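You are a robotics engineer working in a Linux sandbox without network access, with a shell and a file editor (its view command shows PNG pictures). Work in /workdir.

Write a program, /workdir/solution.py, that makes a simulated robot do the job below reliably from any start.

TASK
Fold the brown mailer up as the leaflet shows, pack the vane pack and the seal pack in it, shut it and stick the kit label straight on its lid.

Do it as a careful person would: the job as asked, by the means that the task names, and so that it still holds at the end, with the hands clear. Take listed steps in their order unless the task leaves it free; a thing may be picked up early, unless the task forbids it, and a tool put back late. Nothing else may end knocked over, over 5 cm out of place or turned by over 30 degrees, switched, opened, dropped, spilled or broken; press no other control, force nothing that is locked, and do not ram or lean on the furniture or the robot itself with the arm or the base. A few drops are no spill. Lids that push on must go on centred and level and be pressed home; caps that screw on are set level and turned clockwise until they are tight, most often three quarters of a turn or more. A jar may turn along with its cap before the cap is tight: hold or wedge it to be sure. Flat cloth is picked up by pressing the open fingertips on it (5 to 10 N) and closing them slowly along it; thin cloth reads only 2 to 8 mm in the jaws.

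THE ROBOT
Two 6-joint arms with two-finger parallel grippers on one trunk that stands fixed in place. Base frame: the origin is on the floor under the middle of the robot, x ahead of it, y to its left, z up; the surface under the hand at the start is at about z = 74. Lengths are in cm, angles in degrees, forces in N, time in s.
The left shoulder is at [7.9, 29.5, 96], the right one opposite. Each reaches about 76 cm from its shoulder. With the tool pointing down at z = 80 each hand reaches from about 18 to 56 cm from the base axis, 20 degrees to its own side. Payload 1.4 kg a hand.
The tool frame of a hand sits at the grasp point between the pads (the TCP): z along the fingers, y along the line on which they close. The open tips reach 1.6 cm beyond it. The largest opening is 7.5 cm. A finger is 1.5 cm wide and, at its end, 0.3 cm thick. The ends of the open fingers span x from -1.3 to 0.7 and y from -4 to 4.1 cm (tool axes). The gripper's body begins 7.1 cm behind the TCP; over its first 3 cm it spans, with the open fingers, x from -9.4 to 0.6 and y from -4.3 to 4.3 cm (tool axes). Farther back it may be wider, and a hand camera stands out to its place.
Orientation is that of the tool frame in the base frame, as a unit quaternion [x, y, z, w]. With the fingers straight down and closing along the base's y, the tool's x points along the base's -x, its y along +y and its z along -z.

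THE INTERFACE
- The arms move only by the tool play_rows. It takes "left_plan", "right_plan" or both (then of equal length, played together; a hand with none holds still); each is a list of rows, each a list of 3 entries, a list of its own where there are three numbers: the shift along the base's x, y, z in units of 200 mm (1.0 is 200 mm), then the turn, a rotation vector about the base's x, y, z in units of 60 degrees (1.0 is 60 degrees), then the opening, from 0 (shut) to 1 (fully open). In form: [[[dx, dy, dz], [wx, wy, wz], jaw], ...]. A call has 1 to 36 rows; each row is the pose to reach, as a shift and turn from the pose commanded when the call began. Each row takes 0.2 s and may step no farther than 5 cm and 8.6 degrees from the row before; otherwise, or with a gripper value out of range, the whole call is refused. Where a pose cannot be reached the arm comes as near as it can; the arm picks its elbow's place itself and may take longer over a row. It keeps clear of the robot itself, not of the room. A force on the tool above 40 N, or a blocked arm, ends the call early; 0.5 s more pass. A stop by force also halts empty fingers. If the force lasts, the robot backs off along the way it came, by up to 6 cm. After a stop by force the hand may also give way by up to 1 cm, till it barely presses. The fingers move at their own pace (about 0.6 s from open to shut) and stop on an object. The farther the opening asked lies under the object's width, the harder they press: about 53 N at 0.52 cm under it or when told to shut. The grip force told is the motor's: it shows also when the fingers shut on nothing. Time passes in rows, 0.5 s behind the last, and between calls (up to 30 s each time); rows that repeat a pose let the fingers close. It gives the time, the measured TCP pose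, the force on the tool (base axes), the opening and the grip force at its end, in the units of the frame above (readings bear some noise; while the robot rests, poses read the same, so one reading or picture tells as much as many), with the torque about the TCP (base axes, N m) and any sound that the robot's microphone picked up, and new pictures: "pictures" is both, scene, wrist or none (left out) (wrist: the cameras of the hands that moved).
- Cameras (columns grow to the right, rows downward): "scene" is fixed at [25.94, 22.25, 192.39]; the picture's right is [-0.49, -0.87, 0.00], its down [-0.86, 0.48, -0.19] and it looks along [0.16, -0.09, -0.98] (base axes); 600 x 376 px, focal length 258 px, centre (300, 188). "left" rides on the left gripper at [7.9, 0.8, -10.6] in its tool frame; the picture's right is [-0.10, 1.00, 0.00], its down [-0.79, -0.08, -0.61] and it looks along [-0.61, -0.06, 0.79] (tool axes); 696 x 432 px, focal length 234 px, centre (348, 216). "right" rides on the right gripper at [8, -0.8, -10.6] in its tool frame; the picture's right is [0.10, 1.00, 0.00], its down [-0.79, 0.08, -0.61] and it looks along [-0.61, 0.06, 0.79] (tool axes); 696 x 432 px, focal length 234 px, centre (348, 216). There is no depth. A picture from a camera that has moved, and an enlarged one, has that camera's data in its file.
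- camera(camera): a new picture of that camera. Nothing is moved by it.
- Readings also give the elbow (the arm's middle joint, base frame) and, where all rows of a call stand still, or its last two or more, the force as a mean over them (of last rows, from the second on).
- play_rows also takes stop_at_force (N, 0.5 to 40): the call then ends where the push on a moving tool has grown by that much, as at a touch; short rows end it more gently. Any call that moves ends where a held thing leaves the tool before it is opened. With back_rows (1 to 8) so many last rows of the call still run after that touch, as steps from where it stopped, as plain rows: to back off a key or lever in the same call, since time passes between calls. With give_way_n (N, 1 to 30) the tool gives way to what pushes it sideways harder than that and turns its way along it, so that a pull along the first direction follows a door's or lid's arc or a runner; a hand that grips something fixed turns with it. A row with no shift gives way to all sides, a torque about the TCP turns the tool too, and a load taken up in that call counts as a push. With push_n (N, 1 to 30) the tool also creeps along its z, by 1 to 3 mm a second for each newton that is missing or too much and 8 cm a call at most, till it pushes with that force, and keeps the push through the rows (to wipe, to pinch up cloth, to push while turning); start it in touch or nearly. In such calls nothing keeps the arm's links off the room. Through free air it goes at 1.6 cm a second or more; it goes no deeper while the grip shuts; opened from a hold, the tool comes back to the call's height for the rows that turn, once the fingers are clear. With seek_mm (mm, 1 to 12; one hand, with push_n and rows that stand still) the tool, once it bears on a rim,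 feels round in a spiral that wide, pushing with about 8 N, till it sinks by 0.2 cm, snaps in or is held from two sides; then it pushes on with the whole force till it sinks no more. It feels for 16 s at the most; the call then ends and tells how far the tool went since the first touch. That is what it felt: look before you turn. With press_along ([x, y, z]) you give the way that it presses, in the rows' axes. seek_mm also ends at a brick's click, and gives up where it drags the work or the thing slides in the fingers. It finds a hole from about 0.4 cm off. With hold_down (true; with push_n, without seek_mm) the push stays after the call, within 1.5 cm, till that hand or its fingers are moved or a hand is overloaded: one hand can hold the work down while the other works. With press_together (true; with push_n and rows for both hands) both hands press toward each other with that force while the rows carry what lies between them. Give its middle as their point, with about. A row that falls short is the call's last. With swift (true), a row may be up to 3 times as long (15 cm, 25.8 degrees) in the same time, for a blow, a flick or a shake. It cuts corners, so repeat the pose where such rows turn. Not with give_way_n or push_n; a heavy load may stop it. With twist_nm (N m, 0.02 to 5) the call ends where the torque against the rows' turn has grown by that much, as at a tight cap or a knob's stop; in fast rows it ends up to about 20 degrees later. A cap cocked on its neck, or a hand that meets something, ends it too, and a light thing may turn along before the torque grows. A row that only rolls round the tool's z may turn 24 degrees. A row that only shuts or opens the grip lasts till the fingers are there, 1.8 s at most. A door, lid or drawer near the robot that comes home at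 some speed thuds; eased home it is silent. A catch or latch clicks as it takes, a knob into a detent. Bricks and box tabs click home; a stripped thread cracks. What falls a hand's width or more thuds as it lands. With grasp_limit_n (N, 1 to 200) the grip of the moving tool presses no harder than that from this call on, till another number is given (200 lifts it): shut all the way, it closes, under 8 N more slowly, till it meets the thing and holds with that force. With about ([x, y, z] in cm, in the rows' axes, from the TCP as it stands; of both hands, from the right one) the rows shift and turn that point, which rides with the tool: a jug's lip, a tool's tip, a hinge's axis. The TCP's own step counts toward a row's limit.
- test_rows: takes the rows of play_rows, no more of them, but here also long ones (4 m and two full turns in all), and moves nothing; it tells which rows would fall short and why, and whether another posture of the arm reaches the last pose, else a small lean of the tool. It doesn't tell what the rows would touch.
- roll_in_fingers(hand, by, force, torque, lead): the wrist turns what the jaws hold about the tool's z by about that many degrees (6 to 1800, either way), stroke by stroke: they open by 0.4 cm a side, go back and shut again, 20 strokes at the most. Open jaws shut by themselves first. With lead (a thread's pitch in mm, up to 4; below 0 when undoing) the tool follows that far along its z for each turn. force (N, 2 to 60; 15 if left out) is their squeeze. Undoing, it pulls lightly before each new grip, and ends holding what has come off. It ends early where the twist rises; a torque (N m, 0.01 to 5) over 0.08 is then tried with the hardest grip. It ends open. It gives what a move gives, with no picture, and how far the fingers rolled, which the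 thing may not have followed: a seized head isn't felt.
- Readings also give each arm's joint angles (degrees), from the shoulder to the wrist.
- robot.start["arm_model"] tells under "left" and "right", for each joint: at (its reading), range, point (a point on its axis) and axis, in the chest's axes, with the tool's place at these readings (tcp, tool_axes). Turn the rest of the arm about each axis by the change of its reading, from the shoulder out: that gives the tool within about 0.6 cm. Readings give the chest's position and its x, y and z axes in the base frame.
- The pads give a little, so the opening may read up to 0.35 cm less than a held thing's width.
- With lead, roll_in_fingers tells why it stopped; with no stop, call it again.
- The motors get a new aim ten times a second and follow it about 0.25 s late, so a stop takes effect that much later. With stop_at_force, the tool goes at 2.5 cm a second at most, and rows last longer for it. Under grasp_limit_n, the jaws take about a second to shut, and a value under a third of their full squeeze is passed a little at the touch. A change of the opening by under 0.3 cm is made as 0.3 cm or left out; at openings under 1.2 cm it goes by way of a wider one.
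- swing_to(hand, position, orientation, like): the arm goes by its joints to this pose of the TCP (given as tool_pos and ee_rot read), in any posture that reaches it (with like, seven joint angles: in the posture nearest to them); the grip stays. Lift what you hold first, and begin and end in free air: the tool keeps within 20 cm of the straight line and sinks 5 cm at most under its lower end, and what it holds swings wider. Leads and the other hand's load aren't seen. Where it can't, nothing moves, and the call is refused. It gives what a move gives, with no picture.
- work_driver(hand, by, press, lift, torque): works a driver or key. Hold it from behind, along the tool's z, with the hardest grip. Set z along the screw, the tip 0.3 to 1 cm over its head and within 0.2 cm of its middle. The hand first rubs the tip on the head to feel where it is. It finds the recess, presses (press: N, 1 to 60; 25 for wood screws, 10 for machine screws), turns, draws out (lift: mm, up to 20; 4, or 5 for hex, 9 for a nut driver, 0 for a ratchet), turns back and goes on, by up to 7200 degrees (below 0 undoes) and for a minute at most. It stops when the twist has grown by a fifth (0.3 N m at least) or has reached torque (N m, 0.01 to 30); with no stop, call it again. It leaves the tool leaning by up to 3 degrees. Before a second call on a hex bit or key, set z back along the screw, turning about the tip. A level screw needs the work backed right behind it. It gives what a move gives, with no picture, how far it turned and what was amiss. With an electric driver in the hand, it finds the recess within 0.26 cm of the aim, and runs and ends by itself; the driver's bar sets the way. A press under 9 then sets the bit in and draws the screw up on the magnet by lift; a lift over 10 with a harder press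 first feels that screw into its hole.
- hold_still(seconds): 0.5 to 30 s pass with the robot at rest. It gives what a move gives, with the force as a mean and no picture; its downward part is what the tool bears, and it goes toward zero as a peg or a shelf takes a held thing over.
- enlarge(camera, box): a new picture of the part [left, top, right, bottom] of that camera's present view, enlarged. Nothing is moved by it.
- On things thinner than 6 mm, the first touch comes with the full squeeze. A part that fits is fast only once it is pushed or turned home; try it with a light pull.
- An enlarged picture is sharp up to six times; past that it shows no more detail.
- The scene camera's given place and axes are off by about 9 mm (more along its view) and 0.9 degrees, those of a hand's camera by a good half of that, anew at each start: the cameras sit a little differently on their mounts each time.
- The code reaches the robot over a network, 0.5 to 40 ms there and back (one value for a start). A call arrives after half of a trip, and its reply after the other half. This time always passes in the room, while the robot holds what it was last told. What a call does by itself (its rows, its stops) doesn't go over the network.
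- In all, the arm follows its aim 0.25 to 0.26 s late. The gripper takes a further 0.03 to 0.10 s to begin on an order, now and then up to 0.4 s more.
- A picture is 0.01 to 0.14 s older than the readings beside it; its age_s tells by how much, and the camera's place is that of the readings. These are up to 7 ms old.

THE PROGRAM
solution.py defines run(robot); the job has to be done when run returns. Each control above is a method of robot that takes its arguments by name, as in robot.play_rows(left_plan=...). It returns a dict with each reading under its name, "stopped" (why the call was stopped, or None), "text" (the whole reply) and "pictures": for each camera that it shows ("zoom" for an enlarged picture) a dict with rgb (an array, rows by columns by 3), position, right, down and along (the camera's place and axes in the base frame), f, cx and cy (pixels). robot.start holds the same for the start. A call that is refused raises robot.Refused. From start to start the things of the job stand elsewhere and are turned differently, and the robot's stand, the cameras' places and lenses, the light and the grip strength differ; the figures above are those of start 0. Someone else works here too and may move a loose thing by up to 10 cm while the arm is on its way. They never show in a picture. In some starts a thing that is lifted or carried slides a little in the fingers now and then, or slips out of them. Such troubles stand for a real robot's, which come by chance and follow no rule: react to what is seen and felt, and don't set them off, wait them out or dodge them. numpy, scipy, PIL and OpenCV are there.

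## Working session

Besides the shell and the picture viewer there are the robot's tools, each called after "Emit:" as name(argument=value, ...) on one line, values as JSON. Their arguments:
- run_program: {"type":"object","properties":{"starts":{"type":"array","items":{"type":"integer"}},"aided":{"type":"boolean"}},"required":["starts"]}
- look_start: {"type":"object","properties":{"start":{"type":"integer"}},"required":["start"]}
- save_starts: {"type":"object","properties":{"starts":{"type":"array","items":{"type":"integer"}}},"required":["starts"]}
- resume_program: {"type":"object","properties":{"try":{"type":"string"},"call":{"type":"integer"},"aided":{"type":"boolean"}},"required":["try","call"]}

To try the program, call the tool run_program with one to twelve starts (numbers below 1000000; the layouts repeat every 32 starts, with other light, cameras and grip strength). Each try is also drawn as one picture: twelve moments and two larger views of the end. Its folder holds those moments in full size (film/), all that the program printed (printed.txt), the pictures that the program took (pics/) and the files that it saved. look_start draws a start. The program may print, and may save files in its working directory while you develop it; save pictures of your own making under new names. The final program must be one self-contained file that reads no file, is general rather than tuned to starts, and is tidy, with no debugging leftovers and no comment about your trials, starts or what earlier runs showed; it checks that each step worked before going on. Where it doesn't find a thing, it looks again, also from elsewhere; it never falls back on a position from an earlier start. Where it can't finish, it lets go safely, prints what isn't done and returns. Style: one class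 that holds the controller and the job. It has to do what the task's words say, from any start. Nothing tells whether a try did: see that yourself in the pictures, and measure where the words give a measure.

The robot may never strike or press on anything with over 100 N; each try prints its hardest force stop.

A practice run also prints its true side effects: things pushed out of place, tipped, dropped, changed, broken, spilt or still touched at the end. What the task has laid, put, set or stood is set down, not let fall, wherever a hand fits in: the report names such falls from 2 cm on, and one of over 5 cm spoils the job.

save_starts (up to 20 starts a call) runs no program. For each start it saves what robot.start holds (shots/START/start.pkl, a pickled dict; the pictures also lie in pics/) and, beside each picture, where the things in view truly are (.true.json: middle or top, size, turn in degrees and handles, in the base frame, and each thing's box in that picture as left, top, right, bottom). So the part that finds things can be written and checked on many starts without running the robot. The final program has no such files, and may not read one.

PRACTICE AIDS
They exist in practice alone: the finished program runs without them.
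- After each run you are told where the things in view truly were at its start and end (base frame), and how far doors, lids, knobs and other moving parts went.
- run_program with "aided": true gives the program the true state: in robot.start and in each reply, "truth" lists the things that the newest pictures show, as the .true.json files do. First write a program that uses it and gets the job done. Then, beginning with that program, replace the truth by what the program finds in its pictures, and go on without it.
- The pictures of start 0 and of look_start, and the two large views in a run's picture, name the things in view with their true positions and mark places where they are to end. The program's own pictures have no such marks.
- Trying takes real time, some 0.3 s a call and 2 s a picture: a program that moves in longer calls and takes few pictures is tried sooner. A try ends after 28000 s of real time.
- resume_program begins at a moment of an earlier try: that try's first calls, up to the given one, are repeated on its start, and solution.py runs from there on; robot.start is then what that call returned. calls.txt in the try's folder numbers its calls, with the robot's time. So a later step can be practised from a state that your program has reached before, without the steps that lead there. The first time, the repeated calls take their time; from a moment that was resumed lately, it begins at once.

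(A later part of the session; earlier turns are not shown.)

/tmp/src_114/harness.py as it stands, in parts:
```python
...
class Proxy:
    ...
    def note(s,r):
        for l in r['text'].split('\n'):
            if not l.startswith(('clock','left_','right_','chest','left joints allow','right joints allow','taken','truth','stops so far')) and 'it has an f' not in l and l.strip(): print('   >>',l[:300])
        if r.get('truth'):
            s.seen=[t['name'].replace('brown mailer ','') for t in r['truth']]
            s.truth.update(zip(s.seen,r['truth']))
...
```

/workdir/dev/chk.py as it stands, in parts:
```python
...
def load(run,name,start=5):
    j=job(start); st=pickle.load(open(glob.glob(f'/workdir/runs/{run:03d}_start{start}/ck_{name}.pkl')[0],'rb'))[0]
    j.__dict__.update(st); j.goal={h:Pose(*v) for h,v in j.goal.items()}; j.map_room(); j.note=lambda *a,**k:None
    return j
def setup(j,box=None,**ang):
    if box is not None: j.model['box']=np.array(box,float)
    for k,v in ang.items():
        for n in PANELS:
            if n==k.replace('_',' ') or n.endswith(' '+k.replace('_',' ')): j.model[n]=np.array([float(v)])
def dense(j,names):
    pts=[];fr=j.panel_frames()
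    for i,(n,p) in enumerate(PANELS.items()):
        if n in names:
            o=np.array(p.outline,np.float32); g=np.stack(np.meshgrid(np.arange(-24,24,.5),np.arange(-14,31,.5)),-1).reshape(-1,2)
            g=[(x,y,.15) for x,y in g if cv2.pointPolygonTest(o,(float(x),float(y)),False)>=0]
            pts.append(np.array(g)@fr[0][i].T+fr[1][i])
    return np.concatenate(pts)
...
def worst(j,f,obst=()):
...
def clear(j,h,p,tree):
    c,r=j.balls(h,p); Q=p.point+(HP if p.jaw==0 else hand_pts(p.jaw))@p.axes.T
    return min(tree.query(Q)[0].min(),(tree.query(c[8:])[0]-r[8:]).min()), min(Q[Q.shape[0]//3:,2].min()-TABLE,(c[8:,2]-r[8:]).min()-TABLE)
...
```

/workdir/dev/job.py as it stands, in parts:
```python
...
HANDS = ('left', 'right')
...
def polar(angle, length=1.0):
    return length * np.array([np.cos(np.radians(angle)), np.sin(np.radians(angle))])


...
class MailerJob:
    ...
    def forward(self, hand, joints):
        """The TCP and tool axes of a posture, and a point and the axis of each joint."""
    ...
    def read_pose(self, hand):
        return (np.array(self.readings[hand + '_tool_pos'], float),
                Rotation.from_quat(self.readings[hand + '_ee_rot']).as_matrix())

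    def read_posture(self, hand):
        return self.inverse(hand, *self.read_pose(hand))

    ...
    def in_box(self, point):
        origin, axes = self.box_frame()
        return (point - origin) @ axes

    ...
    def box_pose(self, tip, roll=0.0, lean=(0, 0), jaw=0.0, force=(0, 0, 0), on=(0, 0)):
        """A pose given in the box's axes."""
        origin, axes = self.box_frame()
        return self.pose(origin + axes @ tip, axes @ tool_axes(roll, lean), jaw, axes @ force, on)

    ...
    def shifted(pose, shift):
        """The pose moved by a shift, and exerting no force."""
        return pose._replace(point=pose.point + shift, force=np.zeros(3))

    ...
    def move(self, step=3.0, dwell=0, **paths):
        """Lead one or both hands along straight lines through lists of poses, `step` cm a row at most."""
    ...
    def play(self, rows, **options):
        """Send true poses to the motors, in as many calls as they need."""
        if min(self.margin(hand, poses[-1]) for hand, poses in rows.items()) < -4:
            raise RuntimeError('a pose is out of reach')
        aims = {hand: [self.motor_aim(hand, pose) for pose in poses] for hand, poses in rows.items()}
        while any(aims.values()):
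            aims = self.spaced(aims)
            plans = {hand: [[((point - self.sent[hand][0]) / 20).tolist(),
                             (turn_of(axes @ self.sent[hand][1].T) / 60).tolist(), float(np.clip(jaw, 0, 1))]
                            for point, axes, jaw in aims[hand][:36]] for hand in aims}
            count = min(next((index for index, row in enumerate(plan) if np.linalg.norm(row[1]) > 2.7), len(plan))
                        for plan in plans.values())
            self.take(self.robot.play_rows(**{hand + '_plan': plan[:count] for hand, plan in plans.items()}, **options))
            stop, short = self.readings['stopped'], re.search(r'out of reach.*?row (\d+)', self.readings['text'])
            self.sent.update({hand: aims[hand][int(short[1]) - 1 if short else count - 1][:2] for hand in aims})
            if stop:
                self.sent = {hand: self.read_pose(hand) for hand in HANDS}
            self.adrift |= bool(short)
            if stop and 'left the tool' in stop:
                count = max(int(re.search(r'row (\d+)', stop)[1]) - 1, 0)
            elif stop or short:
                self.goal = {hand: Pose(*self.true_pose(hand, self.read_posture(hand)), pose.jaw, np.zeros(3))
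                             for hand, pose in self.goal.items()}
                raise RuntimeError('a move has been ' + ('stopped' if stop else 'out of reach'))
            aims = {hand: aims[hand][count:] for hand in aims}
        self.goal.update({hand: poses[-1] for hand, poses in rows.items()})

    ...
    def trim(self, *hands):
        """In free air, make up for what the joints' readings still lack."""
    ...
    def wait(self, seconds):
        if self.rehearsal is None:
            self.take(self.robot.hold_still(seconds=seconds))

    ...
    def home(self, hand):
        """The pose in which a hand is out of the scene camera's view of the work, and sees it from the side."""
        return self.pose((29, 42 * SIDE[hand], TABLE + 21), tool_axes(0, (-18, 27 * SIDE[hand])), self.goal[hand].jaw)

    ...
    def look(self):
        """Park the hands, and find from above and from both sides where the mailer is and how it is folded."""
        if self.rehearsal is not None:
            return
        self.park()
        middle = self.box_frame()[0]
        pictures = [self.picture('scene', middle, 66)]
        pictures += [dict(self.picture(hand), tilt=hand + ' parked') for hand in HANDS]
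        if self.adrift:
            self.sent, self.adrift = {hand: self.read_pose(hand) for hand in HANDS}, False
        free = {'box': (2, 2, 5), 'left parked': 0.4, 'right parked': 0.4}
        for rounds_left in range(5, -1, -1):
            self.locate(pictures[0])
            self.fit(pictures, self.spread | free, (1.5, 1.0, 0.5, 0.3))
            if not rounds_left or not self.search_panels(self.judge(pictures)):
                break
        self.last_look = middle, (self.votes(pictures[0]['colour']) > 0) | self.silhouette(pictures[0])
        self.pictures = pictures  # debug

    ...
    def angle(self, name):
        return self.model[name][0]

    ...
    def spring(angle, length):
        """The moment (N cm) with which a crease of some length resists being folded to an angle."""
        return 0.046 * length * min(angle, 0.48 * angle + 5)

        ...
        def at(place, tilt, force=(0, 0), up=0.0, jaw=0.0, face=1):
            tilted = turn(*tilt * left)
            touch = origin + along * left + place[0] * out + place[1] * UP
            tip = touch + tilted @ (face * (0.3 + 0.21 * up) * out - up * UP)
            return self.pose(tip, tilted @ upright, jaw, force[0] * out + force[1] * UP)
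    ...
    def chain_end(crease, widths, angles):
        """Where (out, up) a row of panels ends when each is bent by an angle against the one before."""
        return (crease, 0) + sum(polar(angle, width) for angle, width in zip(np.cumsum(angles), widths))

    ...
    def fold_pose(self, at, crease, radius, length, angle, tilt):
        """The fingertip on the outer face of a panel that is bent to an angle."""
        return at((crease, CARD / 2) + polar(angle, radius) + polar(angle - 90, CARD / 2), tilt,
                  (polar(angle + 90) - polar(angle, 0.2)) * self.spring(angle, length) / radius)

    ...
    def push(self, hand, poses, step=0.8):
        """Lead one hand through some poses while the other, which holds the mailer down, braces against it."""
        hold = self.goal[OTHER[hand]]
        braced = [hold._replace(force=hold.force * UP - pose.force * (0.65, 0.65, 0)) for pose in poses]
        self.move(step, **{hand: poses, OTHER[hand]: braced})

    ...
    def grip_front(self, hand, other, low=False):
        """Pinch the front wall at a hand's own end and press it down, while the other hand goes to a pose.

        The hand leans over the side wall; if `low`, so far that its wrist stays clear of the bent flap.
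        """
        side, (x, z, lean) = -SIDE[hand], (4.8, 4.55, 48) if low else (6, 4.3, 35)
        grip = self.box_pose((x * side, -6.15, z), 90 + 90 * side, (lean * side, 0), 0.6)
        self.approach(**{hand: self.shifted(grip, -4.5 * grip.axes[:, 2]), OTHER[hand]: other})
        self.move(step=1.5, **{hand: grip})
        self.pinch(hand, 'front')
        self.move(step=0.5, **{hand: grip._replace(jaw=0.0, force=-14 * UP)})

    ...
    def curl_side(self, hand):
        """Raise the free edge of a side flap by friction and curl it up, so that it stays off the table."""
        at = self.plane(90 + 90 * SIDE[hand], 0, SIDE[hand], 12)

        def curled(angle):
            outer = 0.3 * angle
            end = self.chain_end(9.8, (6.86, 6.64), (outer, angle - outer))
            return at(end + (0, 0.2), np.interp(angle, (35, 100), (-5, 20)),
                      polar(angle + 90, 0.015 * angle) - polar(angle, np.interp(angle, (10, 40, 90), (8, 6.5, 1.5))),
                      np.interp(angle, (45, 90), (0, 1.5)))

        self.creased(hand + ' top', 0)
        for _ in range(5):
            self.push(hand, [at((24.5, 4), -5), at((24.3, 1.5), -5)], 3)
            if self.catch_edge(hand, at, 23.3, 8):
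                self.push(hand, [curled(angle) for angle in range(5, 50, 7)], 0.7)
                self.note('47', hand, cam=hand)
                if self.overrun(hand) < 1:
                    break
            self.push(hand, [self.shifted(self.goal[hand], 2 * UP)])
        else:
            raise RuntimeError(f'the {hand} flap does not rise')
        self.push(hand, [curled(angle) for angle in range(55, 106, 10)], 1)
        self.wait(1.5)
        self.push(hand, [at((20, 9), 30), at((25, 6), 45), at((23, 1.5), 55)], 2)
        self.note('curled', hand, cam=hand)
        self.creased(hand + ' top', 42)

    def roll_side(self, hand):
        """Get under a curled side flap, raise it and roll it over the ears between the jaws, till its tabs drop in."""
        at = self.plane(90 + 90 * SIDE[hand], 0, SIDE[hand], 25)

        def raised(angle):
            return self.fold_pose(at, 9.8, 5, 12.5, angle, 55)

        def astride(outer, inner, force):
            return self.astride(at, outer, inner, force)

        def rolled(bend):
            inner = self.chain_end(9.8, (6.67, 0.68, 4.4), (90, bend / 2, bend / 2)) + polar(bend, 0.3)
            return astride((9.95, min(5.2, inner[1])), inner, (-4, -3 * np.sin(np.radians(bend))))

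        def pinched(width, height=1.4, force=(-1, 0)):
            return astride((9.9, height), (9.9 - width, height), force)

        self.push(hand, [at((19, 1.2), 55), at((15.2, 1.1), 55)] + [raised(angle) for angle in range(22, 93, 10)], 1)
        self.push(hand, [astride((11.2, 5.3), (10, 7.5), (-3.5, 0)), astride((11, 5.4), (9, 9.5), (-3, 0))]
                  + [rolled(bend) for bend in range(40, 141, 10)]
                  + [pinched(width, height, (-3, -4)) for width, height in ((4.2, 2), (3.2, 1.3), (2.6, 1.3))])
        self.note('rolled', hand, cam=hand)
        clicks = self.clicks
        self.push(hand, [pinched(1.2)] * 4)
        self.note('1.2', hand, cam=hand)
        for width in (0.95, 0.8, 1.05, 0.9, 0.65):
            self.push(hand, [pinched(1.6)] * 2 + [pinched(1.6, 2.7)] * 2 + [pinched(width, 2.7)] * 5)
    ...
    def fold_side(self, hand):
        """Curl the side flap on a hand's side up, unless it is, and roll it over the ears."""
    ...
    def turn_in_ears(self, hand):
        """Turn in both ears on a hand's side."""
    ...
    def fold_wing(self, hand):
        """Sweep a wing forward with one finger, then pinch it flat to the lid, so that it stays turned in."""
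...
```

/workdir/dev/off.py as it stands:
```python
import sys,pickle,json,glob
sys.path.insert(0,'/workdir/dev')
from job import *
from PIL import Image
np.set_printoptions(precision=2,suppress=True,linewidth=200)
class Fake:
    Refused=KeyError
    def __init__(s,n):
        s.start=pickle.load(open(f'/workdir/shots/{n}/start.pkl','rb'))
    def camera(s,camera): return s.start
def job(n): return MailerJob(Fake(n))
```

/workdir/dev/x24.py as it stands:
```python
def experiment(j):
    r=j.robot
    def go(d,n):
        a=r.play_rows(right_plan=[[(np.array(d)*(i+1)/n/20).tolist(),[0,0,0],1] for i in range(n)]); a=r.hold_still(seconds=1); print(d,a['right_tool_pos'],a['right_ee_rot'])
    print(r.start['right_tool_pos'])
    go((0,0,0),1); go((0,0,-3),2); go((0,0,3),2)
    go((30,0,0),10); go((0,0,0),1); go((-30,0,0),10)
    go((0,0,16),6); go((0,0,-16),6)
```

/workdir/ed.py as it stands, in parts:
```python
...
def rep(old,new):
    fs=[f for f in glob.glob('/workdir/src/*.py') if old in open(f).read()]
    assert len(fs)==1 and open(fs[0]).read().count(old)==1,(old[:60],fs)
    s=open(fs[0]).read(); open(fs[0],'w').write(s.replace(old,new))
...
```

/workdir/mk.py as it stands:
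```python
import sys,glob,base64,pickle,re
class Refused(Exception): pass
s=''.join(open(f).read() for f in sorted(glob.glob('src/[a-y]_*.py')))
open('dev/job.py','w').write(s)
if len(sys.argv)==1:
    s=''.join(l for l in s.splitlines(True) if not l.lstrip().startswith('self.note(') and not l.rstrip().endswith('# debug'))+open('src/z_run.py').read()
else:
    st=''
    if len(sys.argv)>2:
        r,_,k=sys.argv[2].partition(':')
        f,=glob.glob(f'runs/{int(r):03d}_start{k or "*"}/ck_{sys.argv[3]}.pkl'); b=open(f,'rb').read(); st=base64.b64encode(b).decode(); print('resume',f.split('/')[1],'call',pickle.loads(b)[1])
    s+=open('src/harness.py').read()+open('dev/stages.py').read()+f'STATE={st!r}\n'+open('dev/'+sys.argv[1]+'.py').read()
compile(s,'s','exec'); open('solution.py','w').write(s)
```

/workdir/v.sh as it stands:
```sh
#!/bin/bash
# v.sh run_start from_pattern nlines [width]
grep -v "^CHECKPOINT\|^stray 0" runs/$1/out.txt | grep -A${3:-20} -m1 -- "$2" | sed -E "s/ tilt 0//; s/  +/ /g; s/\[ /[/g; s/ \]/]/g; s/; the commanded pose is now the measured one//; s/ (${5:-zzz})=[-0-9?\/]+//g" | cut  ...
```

View /workdir/runs/114_start10/pics/519_right.png

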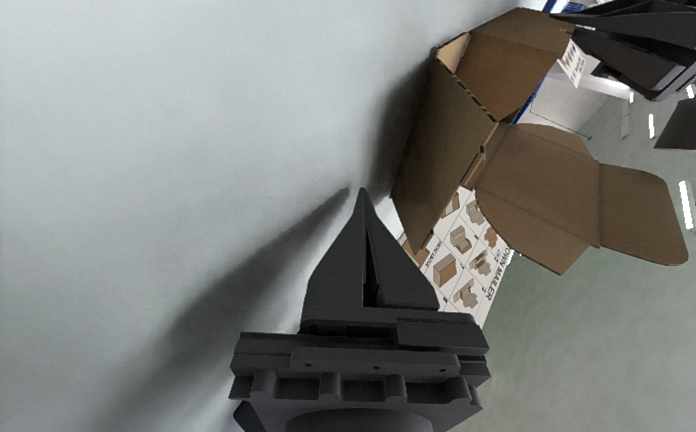

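Emit:
resume_program(try="114_start10", call=459, aided=true)

```text
start 10: the program ran to its end; ended at 878 s after 27 calls; force stops 0; side effects: sk box front is still touched; sk box right roll is still touched; sk box right inner is still touched; picture: runs/115_start10/film.png
truly, at the start (base frame, cm): brown mailer middle [46.4, -2.4, 74.1], turned 102.0 degrees; vane pack middle [33.3, 27.0, 74.9], turned 134.0 degrees; brown mailer inside top [46.0, -2.5, 74.3], turned 102.0 degrees; seal pack middle [59.0, 37.4, 74.8], turned -146.0 degrees; kit label middle [51.3, -32.4, 81.5], turned -91.0 degrees; brown mailer right back ear middle [34.7, 7.5, 74.1], turned to 0.0 degrees (shut 90.0, open 0.0); brown mailer right lid wing middle [25.7, 4.4, 74.1], turned to 0.0 degrees (shut 90.0, open 0.0); brown mailer right wall top middle [42.8, 13.9, 74.1], turned to 0.0 degrees (shut 90.0, open 0.0); brown mailer right inner wall middle [42.0, 17.3, 74.1], turned to 0.0 degrees (shut 90.0, open 0.0); brown mailer right outer wall middle [43.6, 10.4, 74.1], turned to 0.0 degrees (shut 90.0, open 0.0); brown mailer back wall middle [37.2, -4.5, 74.1], turned to -0.0 degrees (shut 90.0, open 0.0); brown mailer lid middle [28.2, -6.5, 74.1], turned to -0.0 degrees (shut 90.0, open 0.0); brown mailer right front ear middle [52.8, 11.5, 74.1], turned to -0.0 degrees (shut 90.0, open 0.0); brown mailer tuck flap middle [19.5, -8.4, 74.1], turned to -0.0 degrees (shut 90.0, open 0.0); brown mailer front wall middle [55.6, -0.4, 74.1], turned to 0.0 degrees (shut 90.0, open 0.0); brown mailer left lid wing middle [30.5, -17.3, 74.1], turned to 0.0 degrees (shut 90.0, open 0.0)
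truly, at the end (base frame, cm): brown mailer middle [38.1, 0.0, 74.2], turned -95.0 degrees; vane pack middle [39.7, 53.9, 74.9], turned -179.0 degrees; brown mailer inside top [38.5, 0.0, 74.3], turned -95.0 degrees; seal pack middle [27.9, 54.2, 74.8], turned -179.0 degrees; kit label middle [51.3, -32.4, 81.5], turned -91.0 degrees; brown mailer right wall top middle [36.7, -16.4, 74.9], turned to 49.5 degrees (shut 90.0, open 0.0); brown mailer right inner wall middle [36.5, -18.4, 77.8], turned to 2.3 degrees (shut 90.0, open 0.0); brown mailer left front ear middle [35.5, 9.8, 77.2], turned to 89.6 degrees (shut 90.0, open 0.0); brown mailer right outer wall middle [37.0, -13.0, 74.4], turned to 4.2 degrees (shut 90.0, open 0.0); brown mailer left wall top middle [38.9, 9.5, 80.7], turned to 89.6 degrees (shut 90.0, open 0.0); brown mailer left inner wall middle [38.9, 9.1, 77.5], turned to 89.7 degrees (shut 90.0, open 0.0); brown mailer left outer wall middle [38.9, 9.8, 77.4], turned to 89.6 degrees (shut 90.0, open 0.0); brown mailer front wall middle [32.0, 0.5, 77.4], turned to 90.6 degrees (shut 90.0, open 0.0); brown mailer right front ear middle [33.9, -9.3, 77.2], turned to 85.8 degrees (shut 90.0, open 0.0); brown mailer right back ear middle [40.7, -9.7, 77.3], turned to 91.2 degrees (shut 90.0, open 0.0); brown mailer left back ear middle [42.3, 9.2, 77.3], turned to 89.5 degrees (shut 90.0, open 0.0)
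truly, parts that move: brown mailer right back ear turns from 90 (shut) to 0 (open) degrees: 0 at the start, -47.3 to 158 on the way, 91.2 at the end; brown mailer right lid wing turns from 90 (shut) to 0 (open) degrees: 0 at the start, -1.4 to 0.1 on the way, -1.3 at the end; brown mailer right wall top turns from 90 (shut) to 0 (open) degrees: 0 at the start, 0 to 80.8 on the way, 49.5 at the end; brown mailer right inner wall turns from 90 (shut) to 0 (open) degrees: 0 at the start, 0 to 13.5 on the way, 2.3 at the end; brown mailer right outer wall turns from 90 (shut) to 0 (open) degrees: 0 at the start, 0 to 15.2 on the way, 4.2 at the end; brown mailer back wall turns from 90 (shut) to 0 (open) degrees: -0 at the start, -0 to 151.7 on the way, 89 at the end; brown mailer lid turns from 90 (shut) to 0 (open) degrees: -0 at the start, -10.5 to 7.3 on the way, -0.1 at the end; brown mailer right front ear turns from 90 (shut) to 0 (open) degrees: -0 at the start, -43.4 to 172 on the way, 85.8 at the end
```

```bash
cd /workdir; ./v.sh 115_start10 "pinch front" 75 230 "lid|flap|lw|rw|lo|lt|li|lfe|lbe|back|rfe|rbe"
```

```text
852 #464 pinch front box [38.0, 0.0] -95.0 l [-6.06 -6.57 4.05] want [-6. -6.15 4.3] F [0.19 1.03 0.9] w 0.26
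860 #469 caught box [38.0, 0.0] -95.0 r [23.28 -0.02 0.22] want [23.6 -0. 0.23] F [6.98 -2.15 1.4] w 0.0
863 #471 47 ro=15 rt=14 ri=14 box [38.1, 0.0] -95.0 r [21.32 0.25 6.48] want [21.3 0. 6.66] F [2.32 1.77 -1.6] w 0.0
871 #475 curled ro=3 rt=42 box [38.1, 0.0] -95.0 r [23.29 -0.11 1.06] want [23.17 0. 1.25] F [-2.93 -4.45 4.3] w 0.0
872 #476 x 21 ro=3 rt=42 box [38.1, 0.0] -95.0 r [21.29 0.16 0.96] want [21.17 -0. 1.1] F [1.41 1.77 -1.9] w 0.0
 torque [0.04, 0.07, 0.05] lack [0.2 -0.4 0.9 -1.3 0.3 1.]
873 #477 x 20 ro=3 rt=42 box [38.1, 0.0] -95.0 r [20.28 0.06 0.77] want [20.17 -0. 1.02] F [2.5 0.17 3.7] w 0.0
 torque [0.07, 0.06, 0.07] lack [0.3 -0.5 1. -1.7 0.4 1.1]
874 #479 x 19 ro=3 rt=42 box [38.1, 0.0] -95.0 r [19.26 0.14 0.71] want [19.17 -0. 0.95] F [0.93 -0.2 1.5] w 0.0
 torque [0.0, 0.02, 0.03] lack [0.3 -0.7 1.1 -1.4 0.5 0.8]
874 #480 x 18.3 ro=3 rt=42 box [38.1, 0.0] -95.0 r [18.54 0.12 0.74] want [18.47 -0. 0.95] F [0.51 1.77 4.] w 0.0
 torque [-0.14, 0.11, 0.0] lack [0.2 -0.7 0.7 -0.5 0.4 0.6]
875 #481 x 17.6 ro=3 rt=42 box [38.1, 0.0] -95.0 r [17.82 0.19 0.75] want [17.77 -0. 0.9] F [3.52 -1.82 6.9] w 0.0
 torque [0.01, 0.09, 0.04] lack [0.2 -0.7 0.5 0.3 0.4 0.3]
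876 #483 x 17 ro=5 rt=43 box [38.1, 0.0] -95.0 r [17.25 0.28 0.78] want [17.17 -0. 0.9] F [2.17 -1.47 4.] w 0.0
 torque [0.04, -0.04, 0.08] lack [0.3 -0.7 0.7 0.1 0.4 0.5]
877 #484 x 16.3 ro=6 rt=46 ri=2 box [38.1, 0.0] -95.0 r [16.57 0.31 0.79] want [16.47 -0. 0.85] F [3.94 -1.07 5.5] w 0.0
 torque [0.02, 0.1, 0.07] lack [0.3 -0.5 0.7 0. 0.4 0.4]
878 #485 x 15.6 ro=4 rt=50 ri=2 box [38.1, 0.0] -95.0 r [16.26 0.33 0.78] want [15.77 -0. 0.85] F [6.94 0.06 4.9] w 0.0
 torque [-0.01, 0.14, 0.12] lack [1.2 -0.4 0.5 -0.5 0.7 0.5]
878 #486 end ro=4 rt=50 ri=2 box [38.1, 0.0] -95.0 r [16.26 0.33 0.78] want [15.77 -0. 0.85] F [6.94 0.06 4.9] w 0.0
real 74 cpu 3
```

```bash
cd /workdir; cat > /tmp/a.py <<'E'
import sys; sys.path.insert(0,'dev')
from chk import *
j=load(114,'look17',10)
setup(j,(41,0,-90),outer=90,top=90,inner=90,front_ear=90,back_ear=90)
tree=KDTree(dense(j,['left outer','left top','left inner']))
hand='left'; side=-1
for x,z,lean in ((6,4.3,35),(5.3,4.6,35),(5.3,4.4,35),(5,4.4,35),(4.8,4.55,48),(4.2,4.6,48),(4.0,4.7,48),(4.2,4.8,46)):
    grip=j.box_pose((x*side,-6.15,z),90+90*side,(lean*side,0),0.6)
    print(x,z,lean,[np.round(clear(j,hand,j.shifted(grip,-b*grip.axes[:,2]),tree)[0],2) for b in (0,1,2,3,4.5)], 'cam',j.in_box(grip.point+grip.axes@(8,0,-10.6)))
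E
python /tmp/a.py; grep -h "pinch front" runs/11[24]_start*/out.txt | grep -E "want \[ ?-?(6\.|4\.8)" | sed -E 's/.* ([lr]) \[([^]]*)\] want \[([^]]*)\].* w /\1 \2 \3 /' | awk '{s=($5>0)?1:-1; printf "%s dx %.2f dy %.2f dz %.2f w %s\n",$1,s*($2-$5),$3-$6,$4-$7,$8}' | sort -k3 -n | awk 'NR%3==1'
```

```text
6 4.3 35 [np.float64(0.56), np.float64(0.5), np.float64(0.63), np.float64(0.5), np.float64(0.92)] cam [-19.55  -6.15   9.71]
5.3 4.6 35 [np.float64(1.3), np.float64(1.24), np.float64(1.27), np.float64(1.26), np.float64(1.39)] cam [-18.85  -6.15  10.01]
5.3 4.4 35 [np.float64(1.16), np.float64(1.15), np.float64(1.14), np.float64(1.18), np.float64(1.22)] cam [-18.85  -6.15   9.81]
5 4.4 35 [np.float64(1.39), np.float64(1.41), np.float64(1.39), np.float64(1.4), np.float64(1.4)] cam [-18.55  -6.15   9.81]
4.8 4.55 48 [np.float64(0.68), np.float64(0.64), np.float64(0.64), np.float64(0.68), np.float64(0.64)] cam [-19.22  -6.15   6.77]
4.2 4.6 48 [np.float64(1.07), np.float64(1.09), np.float64(1.08), np.float64(1.07), np.float64(1.07)] cam [-18.62  -6.15   6.82]
4.0 4.7 48 [np.float64(1.28), np.float64(1.28), np.float64(1.3), np.float64(1.27), np.float64(1.27)] cam [-18.42  -6.15   6.92]
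4.2 4.8 46 [np.float64(1.38), np.float64(1.42), np.float64(1.37), np.float64(1.41), np.float64(1.42)] cam [-18.53  -6.15   7.52]
l dx -1.50 dy 2.37 dz 2.38 w 0.18
l dx -1.18 dy 2.49 dz 2.50 w 0.0
l dx -0.23 dy 0.01 dz -0.10 w 0.24
r dx -0.22 dy -0.08 dz -0.06 w 0.24
l dx -0.20 dy -0.35 dz -0.41 w 0.25
l dx -0.17 dy -0.35 dz -0.15 w 0.27
r dx -0.15 dy 0.09 dz -0.10 w 0.26
r dx -0.12 dy -0.31 dz -0.31 w 0.24
r dx -0.09 dy -0.11 dz 0.03 w 0.26
l dx -0.06 dy -0.20 dz -0.16 w 0.24
r dx -0.04 dy -0.14 dz -0.06 w 0.26
r dx -0.03 dy 0.06 dz -0.01 w 0.26
r dx -0.02 dy -0.01 dz -0.10 w 0.25
l dx -0.01 dy -0.21 dz -0.19 w 0.24
r dx 0.02 dy -0.23 dz -0.15 w 0.24
l dx 0.06 dy -0.10 dz -0.17 w 0.26
l dx 0.06 dy -0.35 dz -0.31 w 0.24
l dx 0.14 dy -0.16 dz -0.09 w 0.27
l dx 0.25 dy 0.02 dz -0.16 w 0.27
l dx 0.29 dy -0.34 dz -0.33 w 0.25
```

```bash
cd /workdir; cat > /tmp/b.py <<'E'
import sys; sys.path.insert(0,'dev')
from chk import *
j=load(114,'look17',10)
j.last_look=None
def st(**k):
    setup(j,(41,0,-90),outer=0,top=0,inner=0,front_ear=-20,back_ear=-20,wing=0,flap=15,lid=0); setup(j,**k)
    for h in HANDS: j.goal[h]=j.home(h)
for h in HANDS:
    st(); print('ears',h,worst(j,lambda:j.turn_in_ears(h)))
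    st(front_ear=90,back_ear=90); print('side',h,worst(j,lambda:j.fold_side(h)))
    st(front_ear=90,back_ear=90,outer=90,top=90,inner=90,flap=64); print('wing',h,worst(j,lambda:j.fold_wing(h),['flap']))
st(front_ear=90,back_ear=90,outer=90,top=90,inner=90); setup(j,(43,5,-90)); print('flap',worst(j,j.crease_flap))
E
python /tmp/b.py
cat > /tmp/e.py <<'E'
from ed import *
rep("(4.8, 4.55, 48) if low else (6, 4.3, 35)","(4, 4.7, 48) if low else (5, 4.4, 35)")
rep("""OTHER[hand]: other})
        self.move(step=1.5, **{hand: grip})""","""OTHER[hand]: other})
        self.trim(hand)
        self.move(step=1.5, **{hand: grip})""")
rep("            self.adrift |= bool(short)\n","            self.adrift |= bool(stop or short)\n")
rep("""            self.sent, self.adrift = {hand: self.read_pose(hand) for hand in HANDS}, False
""","""            self.sent = {hand: self.forward(hand, self.read_posture(hand) + self.slack[hand])[:2] for hand in HANDS}
            self.adrift = False
""")
rep("""        self.push(hand, [at((19, 1.2), 55), at((15.2, 1.1), 55)] + [raised(angle) for angle in range(22, 93, 10)], 1)
""","""        if self.angle(hand + ' outer') < 18:
            self.push(hand, [at((20, 2.1), 55)] + [lifted(angle) for angle in (3, 10, 20, 30, 40, 50, 58)], 0.8)
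            self.wait(1)
            self.note('lifted', hand, cam=None)
            self.push(hand, [lifted(angle, 0) for angle in (45, 30, 15)], 1.5)
            self.note('lowered', hand, cam=hand)
        self.push(hand, [at((18, 1.8), 55), at((15.2, 1.7), 55)] + [raised(angle) for angle in range(32, 93, 10)], 1)
        self.note('raised', hand, cam=None)
""")
rep('''        def raised(angle):
            return self.fold_pose(at, 9.8, 5, 12.5, angle, 55)
''','''        def lifted(angle, share=1.0):
            bend = 42 + 0.25 * angle
            return at(self.chain_end(9.8, (6.67, 2.5), (angle, bend)), 55,
                      polar(angle + bend + 90, share * self.spring(angle, 12.5) / 6.5))

        def raised(angle):
            return self.fold_pose(at, 9.8, 5, 12.5, angle, 55)
''')
rep('''"""Get under a curled side flap, raise it and roll it over the ears between the jaws, till its tabs drop in."""''','''"""Get under a curled side flap, raise it and roll it over the ears between the jaws, till its tabs drop in.

        The flap is first lifted by its curled part, so that there is room for the fingers under the outer wall.
        """''')
rep("at((25, 6), 45), at((23, 1.5), 55)], 2)","at((25, 6), 45), at((23, 2.3), 55)], 2)")
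E
PYTHONPATH=. python /tmp/e.py; python mk.py x22; echo; python /tmp/b.py
```

```text
ears left margin 25.2 l[-13   8   4] | room 1.4 l[-12  10   4]motor | table 0.7 l[-6  3  1]cam | gap 12.1 r[ 6 -6  4]body/fin
side left margin 31.2 l[-23   0   1] | room 9.1 l[-8  0  8]cam | table 2.8 l[-15   0   1]cam | gap 6.4 l[-8  0  2]motor/motor
wing left margin 7.0 l[-5  5 12] | room 3.1 l[-16  13  12]motor | card_r 2.8 r[ 5 -6  5]motor | table 4.3 r[ 5 -6  5]cam | gap 12.9 l[-6  5 12]f1/fin | card_l 3.3 l[-5  5 12]cam
ears right margin 23.9 r[13  8  4] | room -1.2 r[14  6  1]fin | table 0.7 r[6 3 1]cam | gap 12.4 l[-6 -6  4]fin/body
side right margin 29.9 r[23  0  1] | room -2.4 r[23  0  1]fin | table 2.8 r[15  0  1]cam | gap 6.5 r[8 0 2]motor/motor
wing right margin 7.3 r[ 5  5 12] | room 2.2 r[16 13 12]fin | card_l 2.8 l[-5 -6  5]motor | table 4.3 l[-5 -6  5]cam | gap 13.2 r[ 6  5 12]fin/g1 | card_r 3.3 r[ 5  5 12]cam
flap margin 29.0 r[ 3  2 19] | room 7.0 r[ 3  2 19]fa1 | table 4.3 l[-5 -6  5]cam | gap 8.5 l[-5 -6  5]fin/f1

ears left margin 25.2 l[-13   8   4] | room 1.4 l[-12  10   4]motor | table 0.7 l[-6  3  1]cam | gap 11.2 r[ 5 -6  4]body/fin
side left margin 31.2 l[-23   0   2] | room 9.1 l[-15   0   7]cam | table 3.4 l[-15   0   1]cam | gap 5.4 l[-8  0  2]motor/motor
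wing left margin 7.0 l[-5  5 12] | room 3.1 l[-16  13  12]motor | card_r 2.3 r[ 4 -6  5]motor | table 4.4 r[ 4 -6  5]cam | gap 12.3 l[-6  5 12]f1/fin | card_l 3.3 l[-5  5 12]cam
ears right margin 23.9 r[13  8  4] | room -1.2 r[14  6  1]fin | table 0.7 r[6 3 1]cam | gap 11.5 l[-5 -6  4]fin/body
side right margin 29.9 r[23  0  2] | room -1.7 r[23  0  2]fin | table 3.4 r[15  0  1]cam | gap 5.5 r[8 0 2]motor/motor
wing right margin 7.3 r[ 5  5 12] | room 2.2 r[16 13 12]fin | card_l 2.3 l[-4 -6  5]motor | table 4.4 l[-4 -6  5]cam | gap 12.6 r[ 6  5 12]fin/g1 | card_r 3.3 r[ 5  5 12]cam
flap margin 29.0 r[ 3  2 19] | room 7.0 r[ 3  2 19]fa1 | table 4.4 l[-4 -6  5]cam | gap 7.7 l[-4 -6  5]fin/f2
```

```bash
cd /workdir; echo "def experiment(j): whole(j,'right_side')" > dev/x24.py; python mk.py x24 114:10 look17
```

```text
resume 114_start10 call 459
```

Emit:
resume_program(try="114_start10", call=459, aided=true)

```text
start 10: the program ran to its end; ended at 926 s after 50 calls; force stops 0; side effects: none; picture: runs/116_start10/film.png
truly, at the start (base frame, cm): brown mailer middle [46.4, -2.4, 74.1], turned 102.0 degrees; vane pack middle [33.3, 27.0, 74.9], turned 134.0 degrees; brown mailer inside top [46.0, -2.5, 74.3], turned 102.0 degrees; seal pack middle [59.0, 37.4, 74.8], turned -146.0 degrees; kit label middle [51.3, -32.4, 81.5], turned -91.0 degrees; brown mailer right back ear middle [34.7, 7.5, 74.1], turned to 0.0 degrees (shut 90.0, open 0.0); brown mailer right lid wing middle [25.7, 4.4, 74.1], turned to 0.0 degrees (shut 90.0, open 0.0); brown mailer right wall top middle [42.8, 13.9, 74.1], turned to 0.0 degrees (shut 90.0, open 0.0); brown mailer right inner wall middle [42.0, 17.3, 74.1], turned to 0.0 degrees (shut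 90.0, open 0.0); brown mailer right outer wall middle [43.6, 10.4, 74.1], turned to 0.0 degrees (shut 90.0, open 0.0); brown mailer back wall middle [37.2, -4.5, 74.1], turned to -0.0 degrees (shut 90.0, open 0.0); brown mailer lid middle [28.2, -6.5, 74.1], turned to -0.0 degrees (shut 90.0, open 0.0); brown mailer right front ear middle [52.8, 11.5, 74.1], turned to -0.0 degrees (shut 90.0, open 0.0); brown mailer tuck flap middle [19.5, -8.4, 74.1], turned to -0.0 degrees (shut 90.0, open 0.0); brown mailer front wall middle [55.6, -0.4, 74.1], turned to 0.0 degrees (shut 90.0, open 0.0); brown mailer left lid wing middle [30.5, -17.3, 74.1], turned to 0.0 degrees (shut 90.0, open 0.0)
truly, at the end (base frame, cm): brown mailer middle [38.6, 0.2, 74.1], turned -95.0 degrees; vane pack middle [39.7, 53.9, 74.9], turned -179.0 degrees; brown mailer inside top [39.0, 0.2, 74.3], turned -95.0 degrees; seal pack middle [27.9, 54.2, 74.8], turned -179.0 degrees; kit label middle [51.3, -32.4, 81.5], turned -91.0 degrees; label feeder middle [54.6, -32.4, 77.7], turned -91.0 degrees; brown mailer right lid wing middle [44.0, -11.4, 86.7], turned to -1.3 degrees (shut 90.0, open 0.0); brown mailer right wall top middle [37.8, -9.3, 80.7], turned to 89.8 degrees (shut 90.0, open 0.0); brown mailer left lid wing middle [45.9, 10.7, 86.7], turned to 0.1 degrees (shut 90.0, open 0.0); brown mailer left wall top middle [39.5, 9.7, 80.7], turned to 89.4 degrees (shut 90.0, open 0.0); brown mailer right outer wall middle [37.8, -9.6, 77.4], turned to 89.6 degrees (shut 90.0, open 0.0); brown mailer right inner wall middle [37.8, -8.9, 77.5], turned to 89.6 degrees (shut 90.0, open 0.0); brown mailer left outer wall middle [39.5, 10.0, 77.4], turned to 89.6 degrees (shut 90.0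, open 0.0); brown mailer left inner wall middle [39.4, 9.3, 77.5], turned to 89.9 degrees (shut 90.0, open 0.0)
truly, parts that move: brown mailer right back ear turns from 90 (shut) to 0 (open) degrees: 0 at the start, 0 to 91.3 on the way, 89.5 at the end; brown mailer right lid wing turns from 90 (shut) to 0 (open) degrees: 0 at the start, -1.3 to 0 on the way, -1.3 at the end; brown mailer right wall top turns from 90 (shut) to 0 (open) degrees: 0 at the start, 0 to 98.2 on the way, 89.8 at the end; brown mailer right inner wall turns from 90 (shut) to 0 (open) degrees: 0 at the start, -0.6 to 109.8 on the way, 89.6 at the end; brown mailer right outer wall turns from 90 (shut) to 0 (open) degrees: 0 at the start, 0 to 90.4 on the way, 89.6 at the end; brown mailer back wall turns from 90 (shut) to 0 (open) degrees: -0 at the start, -0 to 89.3 on the way, 89.3 at the end; brown mailer lid turns from 90 (shut) to 0 (open) degrees: -0 at the start, -0.1 to -0 on the way, -0.1 at the end; brown mailer right front ear turns from 90 (shut) to 0 (open) degrees: -0 at the start, -0 to 92.3 on the way, 89.7 at the end
```

```bash
cd /workdir; ./v.sh 116_start10 "pinch front" 75 200 "lid|flap|lw|rw|lo|lt|li|lfe|lbe|back|rfe|rbe"
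```

```text
855 #466 pinch front box [38.3, -0.1] -96.0 l [-5.01 -6.17 4.24] want [-5. -6.15 4.4] F [0.21 0.83 2.] w 0.26
863 #471 caught box [38.3, -0.1] -96.0 r [23.35 -0.07 0.23] want [23.6 -0. 0.23] F [4.21 5.6 0.8] w 0.0
866 #473 47 ro=14 rt=14 ri=13 box [38.4, -0.1] -95.0 r [21.44 0.21 6.32] want [21.3 0. 6.66] F [3.46 0.58 -0.1] w 0.0
874 #477 curled rt=43 box [38.4, -0.1] -95.0 r [23.4 -0.03 1.78] want [23.17 0. 2.05] F [-0.35 0.46 1.5] w 0.0
880 #479 lifted ro=53 rt=78 ri=5 box [38.4, -0.1] -95.0 r [12.29 0.1 7.69] want [12.47 -0. 7.69] F [2.17 1.35 0.2] w 0.0
882 #481 lowered ro=24 rt=44 ri=1 box [38.4, -0.1] -95.0 r [17.67 0.02 3.58] want [17.64 -0. 3.66] F [-1.62 -1.69 3.1] w 0.0
885 #482 raised ro=90 rt=43 ri=1 box [38.4, 0.0] -95.0 r [10.05 -0.1 4.99] want [9.95 -0. 4.91] F [10.62 -4.16 4.7] w 0.0
892 #484 rolled ro=90 rt=98 ri=62 box [38.8, 0.5] -93.0 r [7.92 0.19 1.87] want [8.6 0. 1.3] F [-0.52 1.96 4.1] w 2.74
 >> stopped in row 4 (right hand): the held thing left the tool
895 #487 1.2 ro=90 rt=70 ri=108 box [38.7, 0.4] -94.0 r [8.89 0.2 2.04] want [9.3 0. 1.4] F [1.4 -0.85 -0.8] w 1.21
 >> stopped in row 10 (right hand): the held thing left the tool
900 #490 0.95 ro=90 rt=69 ri=110 box [38.6, 0.3] -95.0 r [9.02 -0.04 2.95] want [9.43 -0. 2.7] F [4.2 -1.55 0.4] w 0.99
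 >> heard: click, click
 >> stopped in row 6 (right hand): the held thing left the tool
903 #493 dragged ro=90 rt=84 ri=97 box [38.7, 0.3] -95.0 r [9.19 -0.68 0.65] want [9.43 -0. 1.2] F [-2.35 1.25 8.3] w 0.99
911 #497 pressed ro=90 rt=90 ri=90 box [38.7, 0.3] -95.0 r [7.92 -0.17 8.27] want [8.25 -0. 8.06] F [-0.92 0.1 -1.7] w 0.0
LOOK 18 #506 box [38.9 0.2 -95.5] err [0.3 0. -0.5] front=90/90 ro=89/90 rt=89/90 ri=90/90
926 #509 END front=90? ro=90 rt=90 ri=90 box [38.6, 0.2] -95.0
real 165 cpu 5
```

```bash
cd /workdir; python mk.py; python lint.py; cat lint.py; awk 'length>120{print FILENAME":"FNR": "$0}' src/[a-j]_*.py
```

```text
undefined attrs set()
undefined names set()
unused set() set()
long lines [100, 436, 659, 860, 901, 936, 979, 1281, 1329, 1341, 1411, 1482, 1504, 1560, 1571, 1573, 1593, 1612, 1658, 1660, 1823, 1829]
import ast,builtins,re,sys
src=open('solution.py').read(); t=ast.parse(src)
defs={n.name for n in ast.walk(t) if isinstance(n,ast.FunctionDef)}
attrs={n.attr for n in ast.walk(t) if isinstance(n,ast.Attribute) and isinstance(n.value,ast.Name) and n.value.id=='self' and isinstance(n.ctx,ast.Store)}
used={n.attr for n in ast.walk(t) if isinstance(n,ast.Attribute) and isinstance(n.value,ast.Name) and n.value.id=='self' and isinstance(n.ctx,ast.Load)}
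print('undefined attrs',used-defs-attrs)
names={n.id for n in ast.walk(t) if isinstance(n,ast.Name) and isinstance(n.ctx,ast.Load)}
stored={n.id for n in ast.walk(t) if isinstance(n,ast.Name) and isinstance(n.ctx,ast.Store)}|{n.arg for n in ast.walk(t) if isinstance(n,ast.arg)}|{(a.asname or a.name) for n in ast.walk(t) if isinstance(n,(ast.Import,ast.ImportFrom)) for a in n.names}
print('undefined names',names-stored-defs-set(dir(builtins))-{'MailerJob','trouble'})
print('unused',(defs|attrs)-used-names-{'__init__','run','work'},stored-names-{'_'})
print('long lines',[i+1 for i,l in enumerate(src.splitlines()) if len(l)>120])
src/a_head.py:100: # How the hand stands while it swings a front or a back ear: at the ear's angles, its roll, its lean outward and to the back.
src/b_motion.py:273:         gaps = [self.gap(*(self.balls(hand, ([self.goal[hand]] + paths.get(hand, []))[:count + 1][-1]) for hand in HANDS))
src/c_vision.py:195:         self.check(any(self.search_box(self.picture(camera), range(-180, 180, 4)) > 0.45 for camera in ('scene', *HANDS)),
src/d_things.py:93:         taken = self.backdrop[..., None] | ((x <= 7) & (np.abs(y) <= 42) & (z <= 25)) | ((x <= 17) & (np.abs(y) <= 42) & (z >= 6) & (z <= 17))
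src/e_slide.py:18:         return self.room_at(np.stack([flat.real, flat.imag, np.broadcast_to(local[:, 2] + TABLE, flat.shape)], -1)).min(-1)
src/e_slide.py:53:             for roll, aside, lean in ((0, -25, 20), (0, -10, 34), (-35, -10, 34), (0, -60, 25), (-35, 30, 25), (35, 30, 25)):
src/e_slide.py:97:             self.move(step=0.6, dwell=1, **{hand: self.goal[hand]._replace(point=self.goal[hand].point + lack.clip(-1, 1))
src/g_fold.py:95:             self.push(hand, [self.shifted(self.goal[hand], 3 * UP), at((edge + 1.5, 4), -5), at((edge + 1, 2), -5)], 1.5)
src/g_fold.py:146:         self.move(step=1.2, left=[bent(angle, (angle - 85) / 80) for angle in range(135, 84, -10)] + [at((12, 6), 50), at((18, 12), 30)])
src/g_fold.py:159:             tilt, press, up = (np.interp(angle, (25, 41, 70), values) for values in ((12, 12, 20), (6, 5, 0), (1.5, 2, 2.2)))
src/g_fold.py:232:                          for x, y in ((12.5, 4), (12.5, 10), (8.7, 10), (8.7, 8), (8.7, 6.6), (8.7, 6.6), (8.7, 8.5), (13, 8.5))], 1.3)
src/g_fold.py:313:         self.push(hand, [at((8.7, 6.8), 50, (0, -force), up=1.5) for force in (0, 6, 12, 12, 12, 0)] + [at((9, 9.5), 50, up=1.5)])
src/g_fold.py:336:         self.push(hand, [at((edge + 0.8 * max(1 - press / 4, 0), 0.2), -5, (-press, -np.interp(press, (4, 12), (2.5, 3.5))))
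src/h_shut.py:24:             return self.astride(at, tip, tip - (5.5, 0), polar(heading((-6.15, 6.65) - tip), 0.17 * max(bend - rest, 0)))
src/h_shut.py:35:             self.move(step, **{hand: poses, other: [backing._replace(force=-outward * max(pose.force @ outward - 1, 0)) for pose in poses]})
src/h_shut.py:37:         self.approach(**{hand: self.shifted(bending(0, rest), 3 * UP), other: self.shifted(backing, self.box_frame()[1] @ (0, 2.5, 0))})
src/h_shut.py:65:             return at((6.15, 6.65) + polar(90 - back, 11.95) + polar(90 - back + angle, radius), back - angle, jaw=jaw, face=0)
src/h_shut.py:86:             lean = share * np.interp(angle, (0, 30, 60, 90, 120), (0, 1.7, 2, 1.2, 0)) + polar(self.angle('lid'), 5.35)[1]
src/i_label.py:30:                 ease = min(*(self.margin('right', pose) / 4 for pose in poses[:3]), self.margin('right', poses[3]) / 3 + 1,
src/i_label.py:32:                 options.append((12 * min(ease, 1.5) + min(ease, 4) - tilt - 0.08 * abs(aside), (aside, roll), tilt, way))
src/j_job.py:44:             for name in ('front', 'back', *(f'{hand} {part}' for part in ('outer', 'top', 'inner', 'front ear', 'back ear'))):
src/j_job.py:50:             self.achieve(f'packing the {name}', lambda: self.packed_at(name) is not None, partial(self.pack, name), tries=6)
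```

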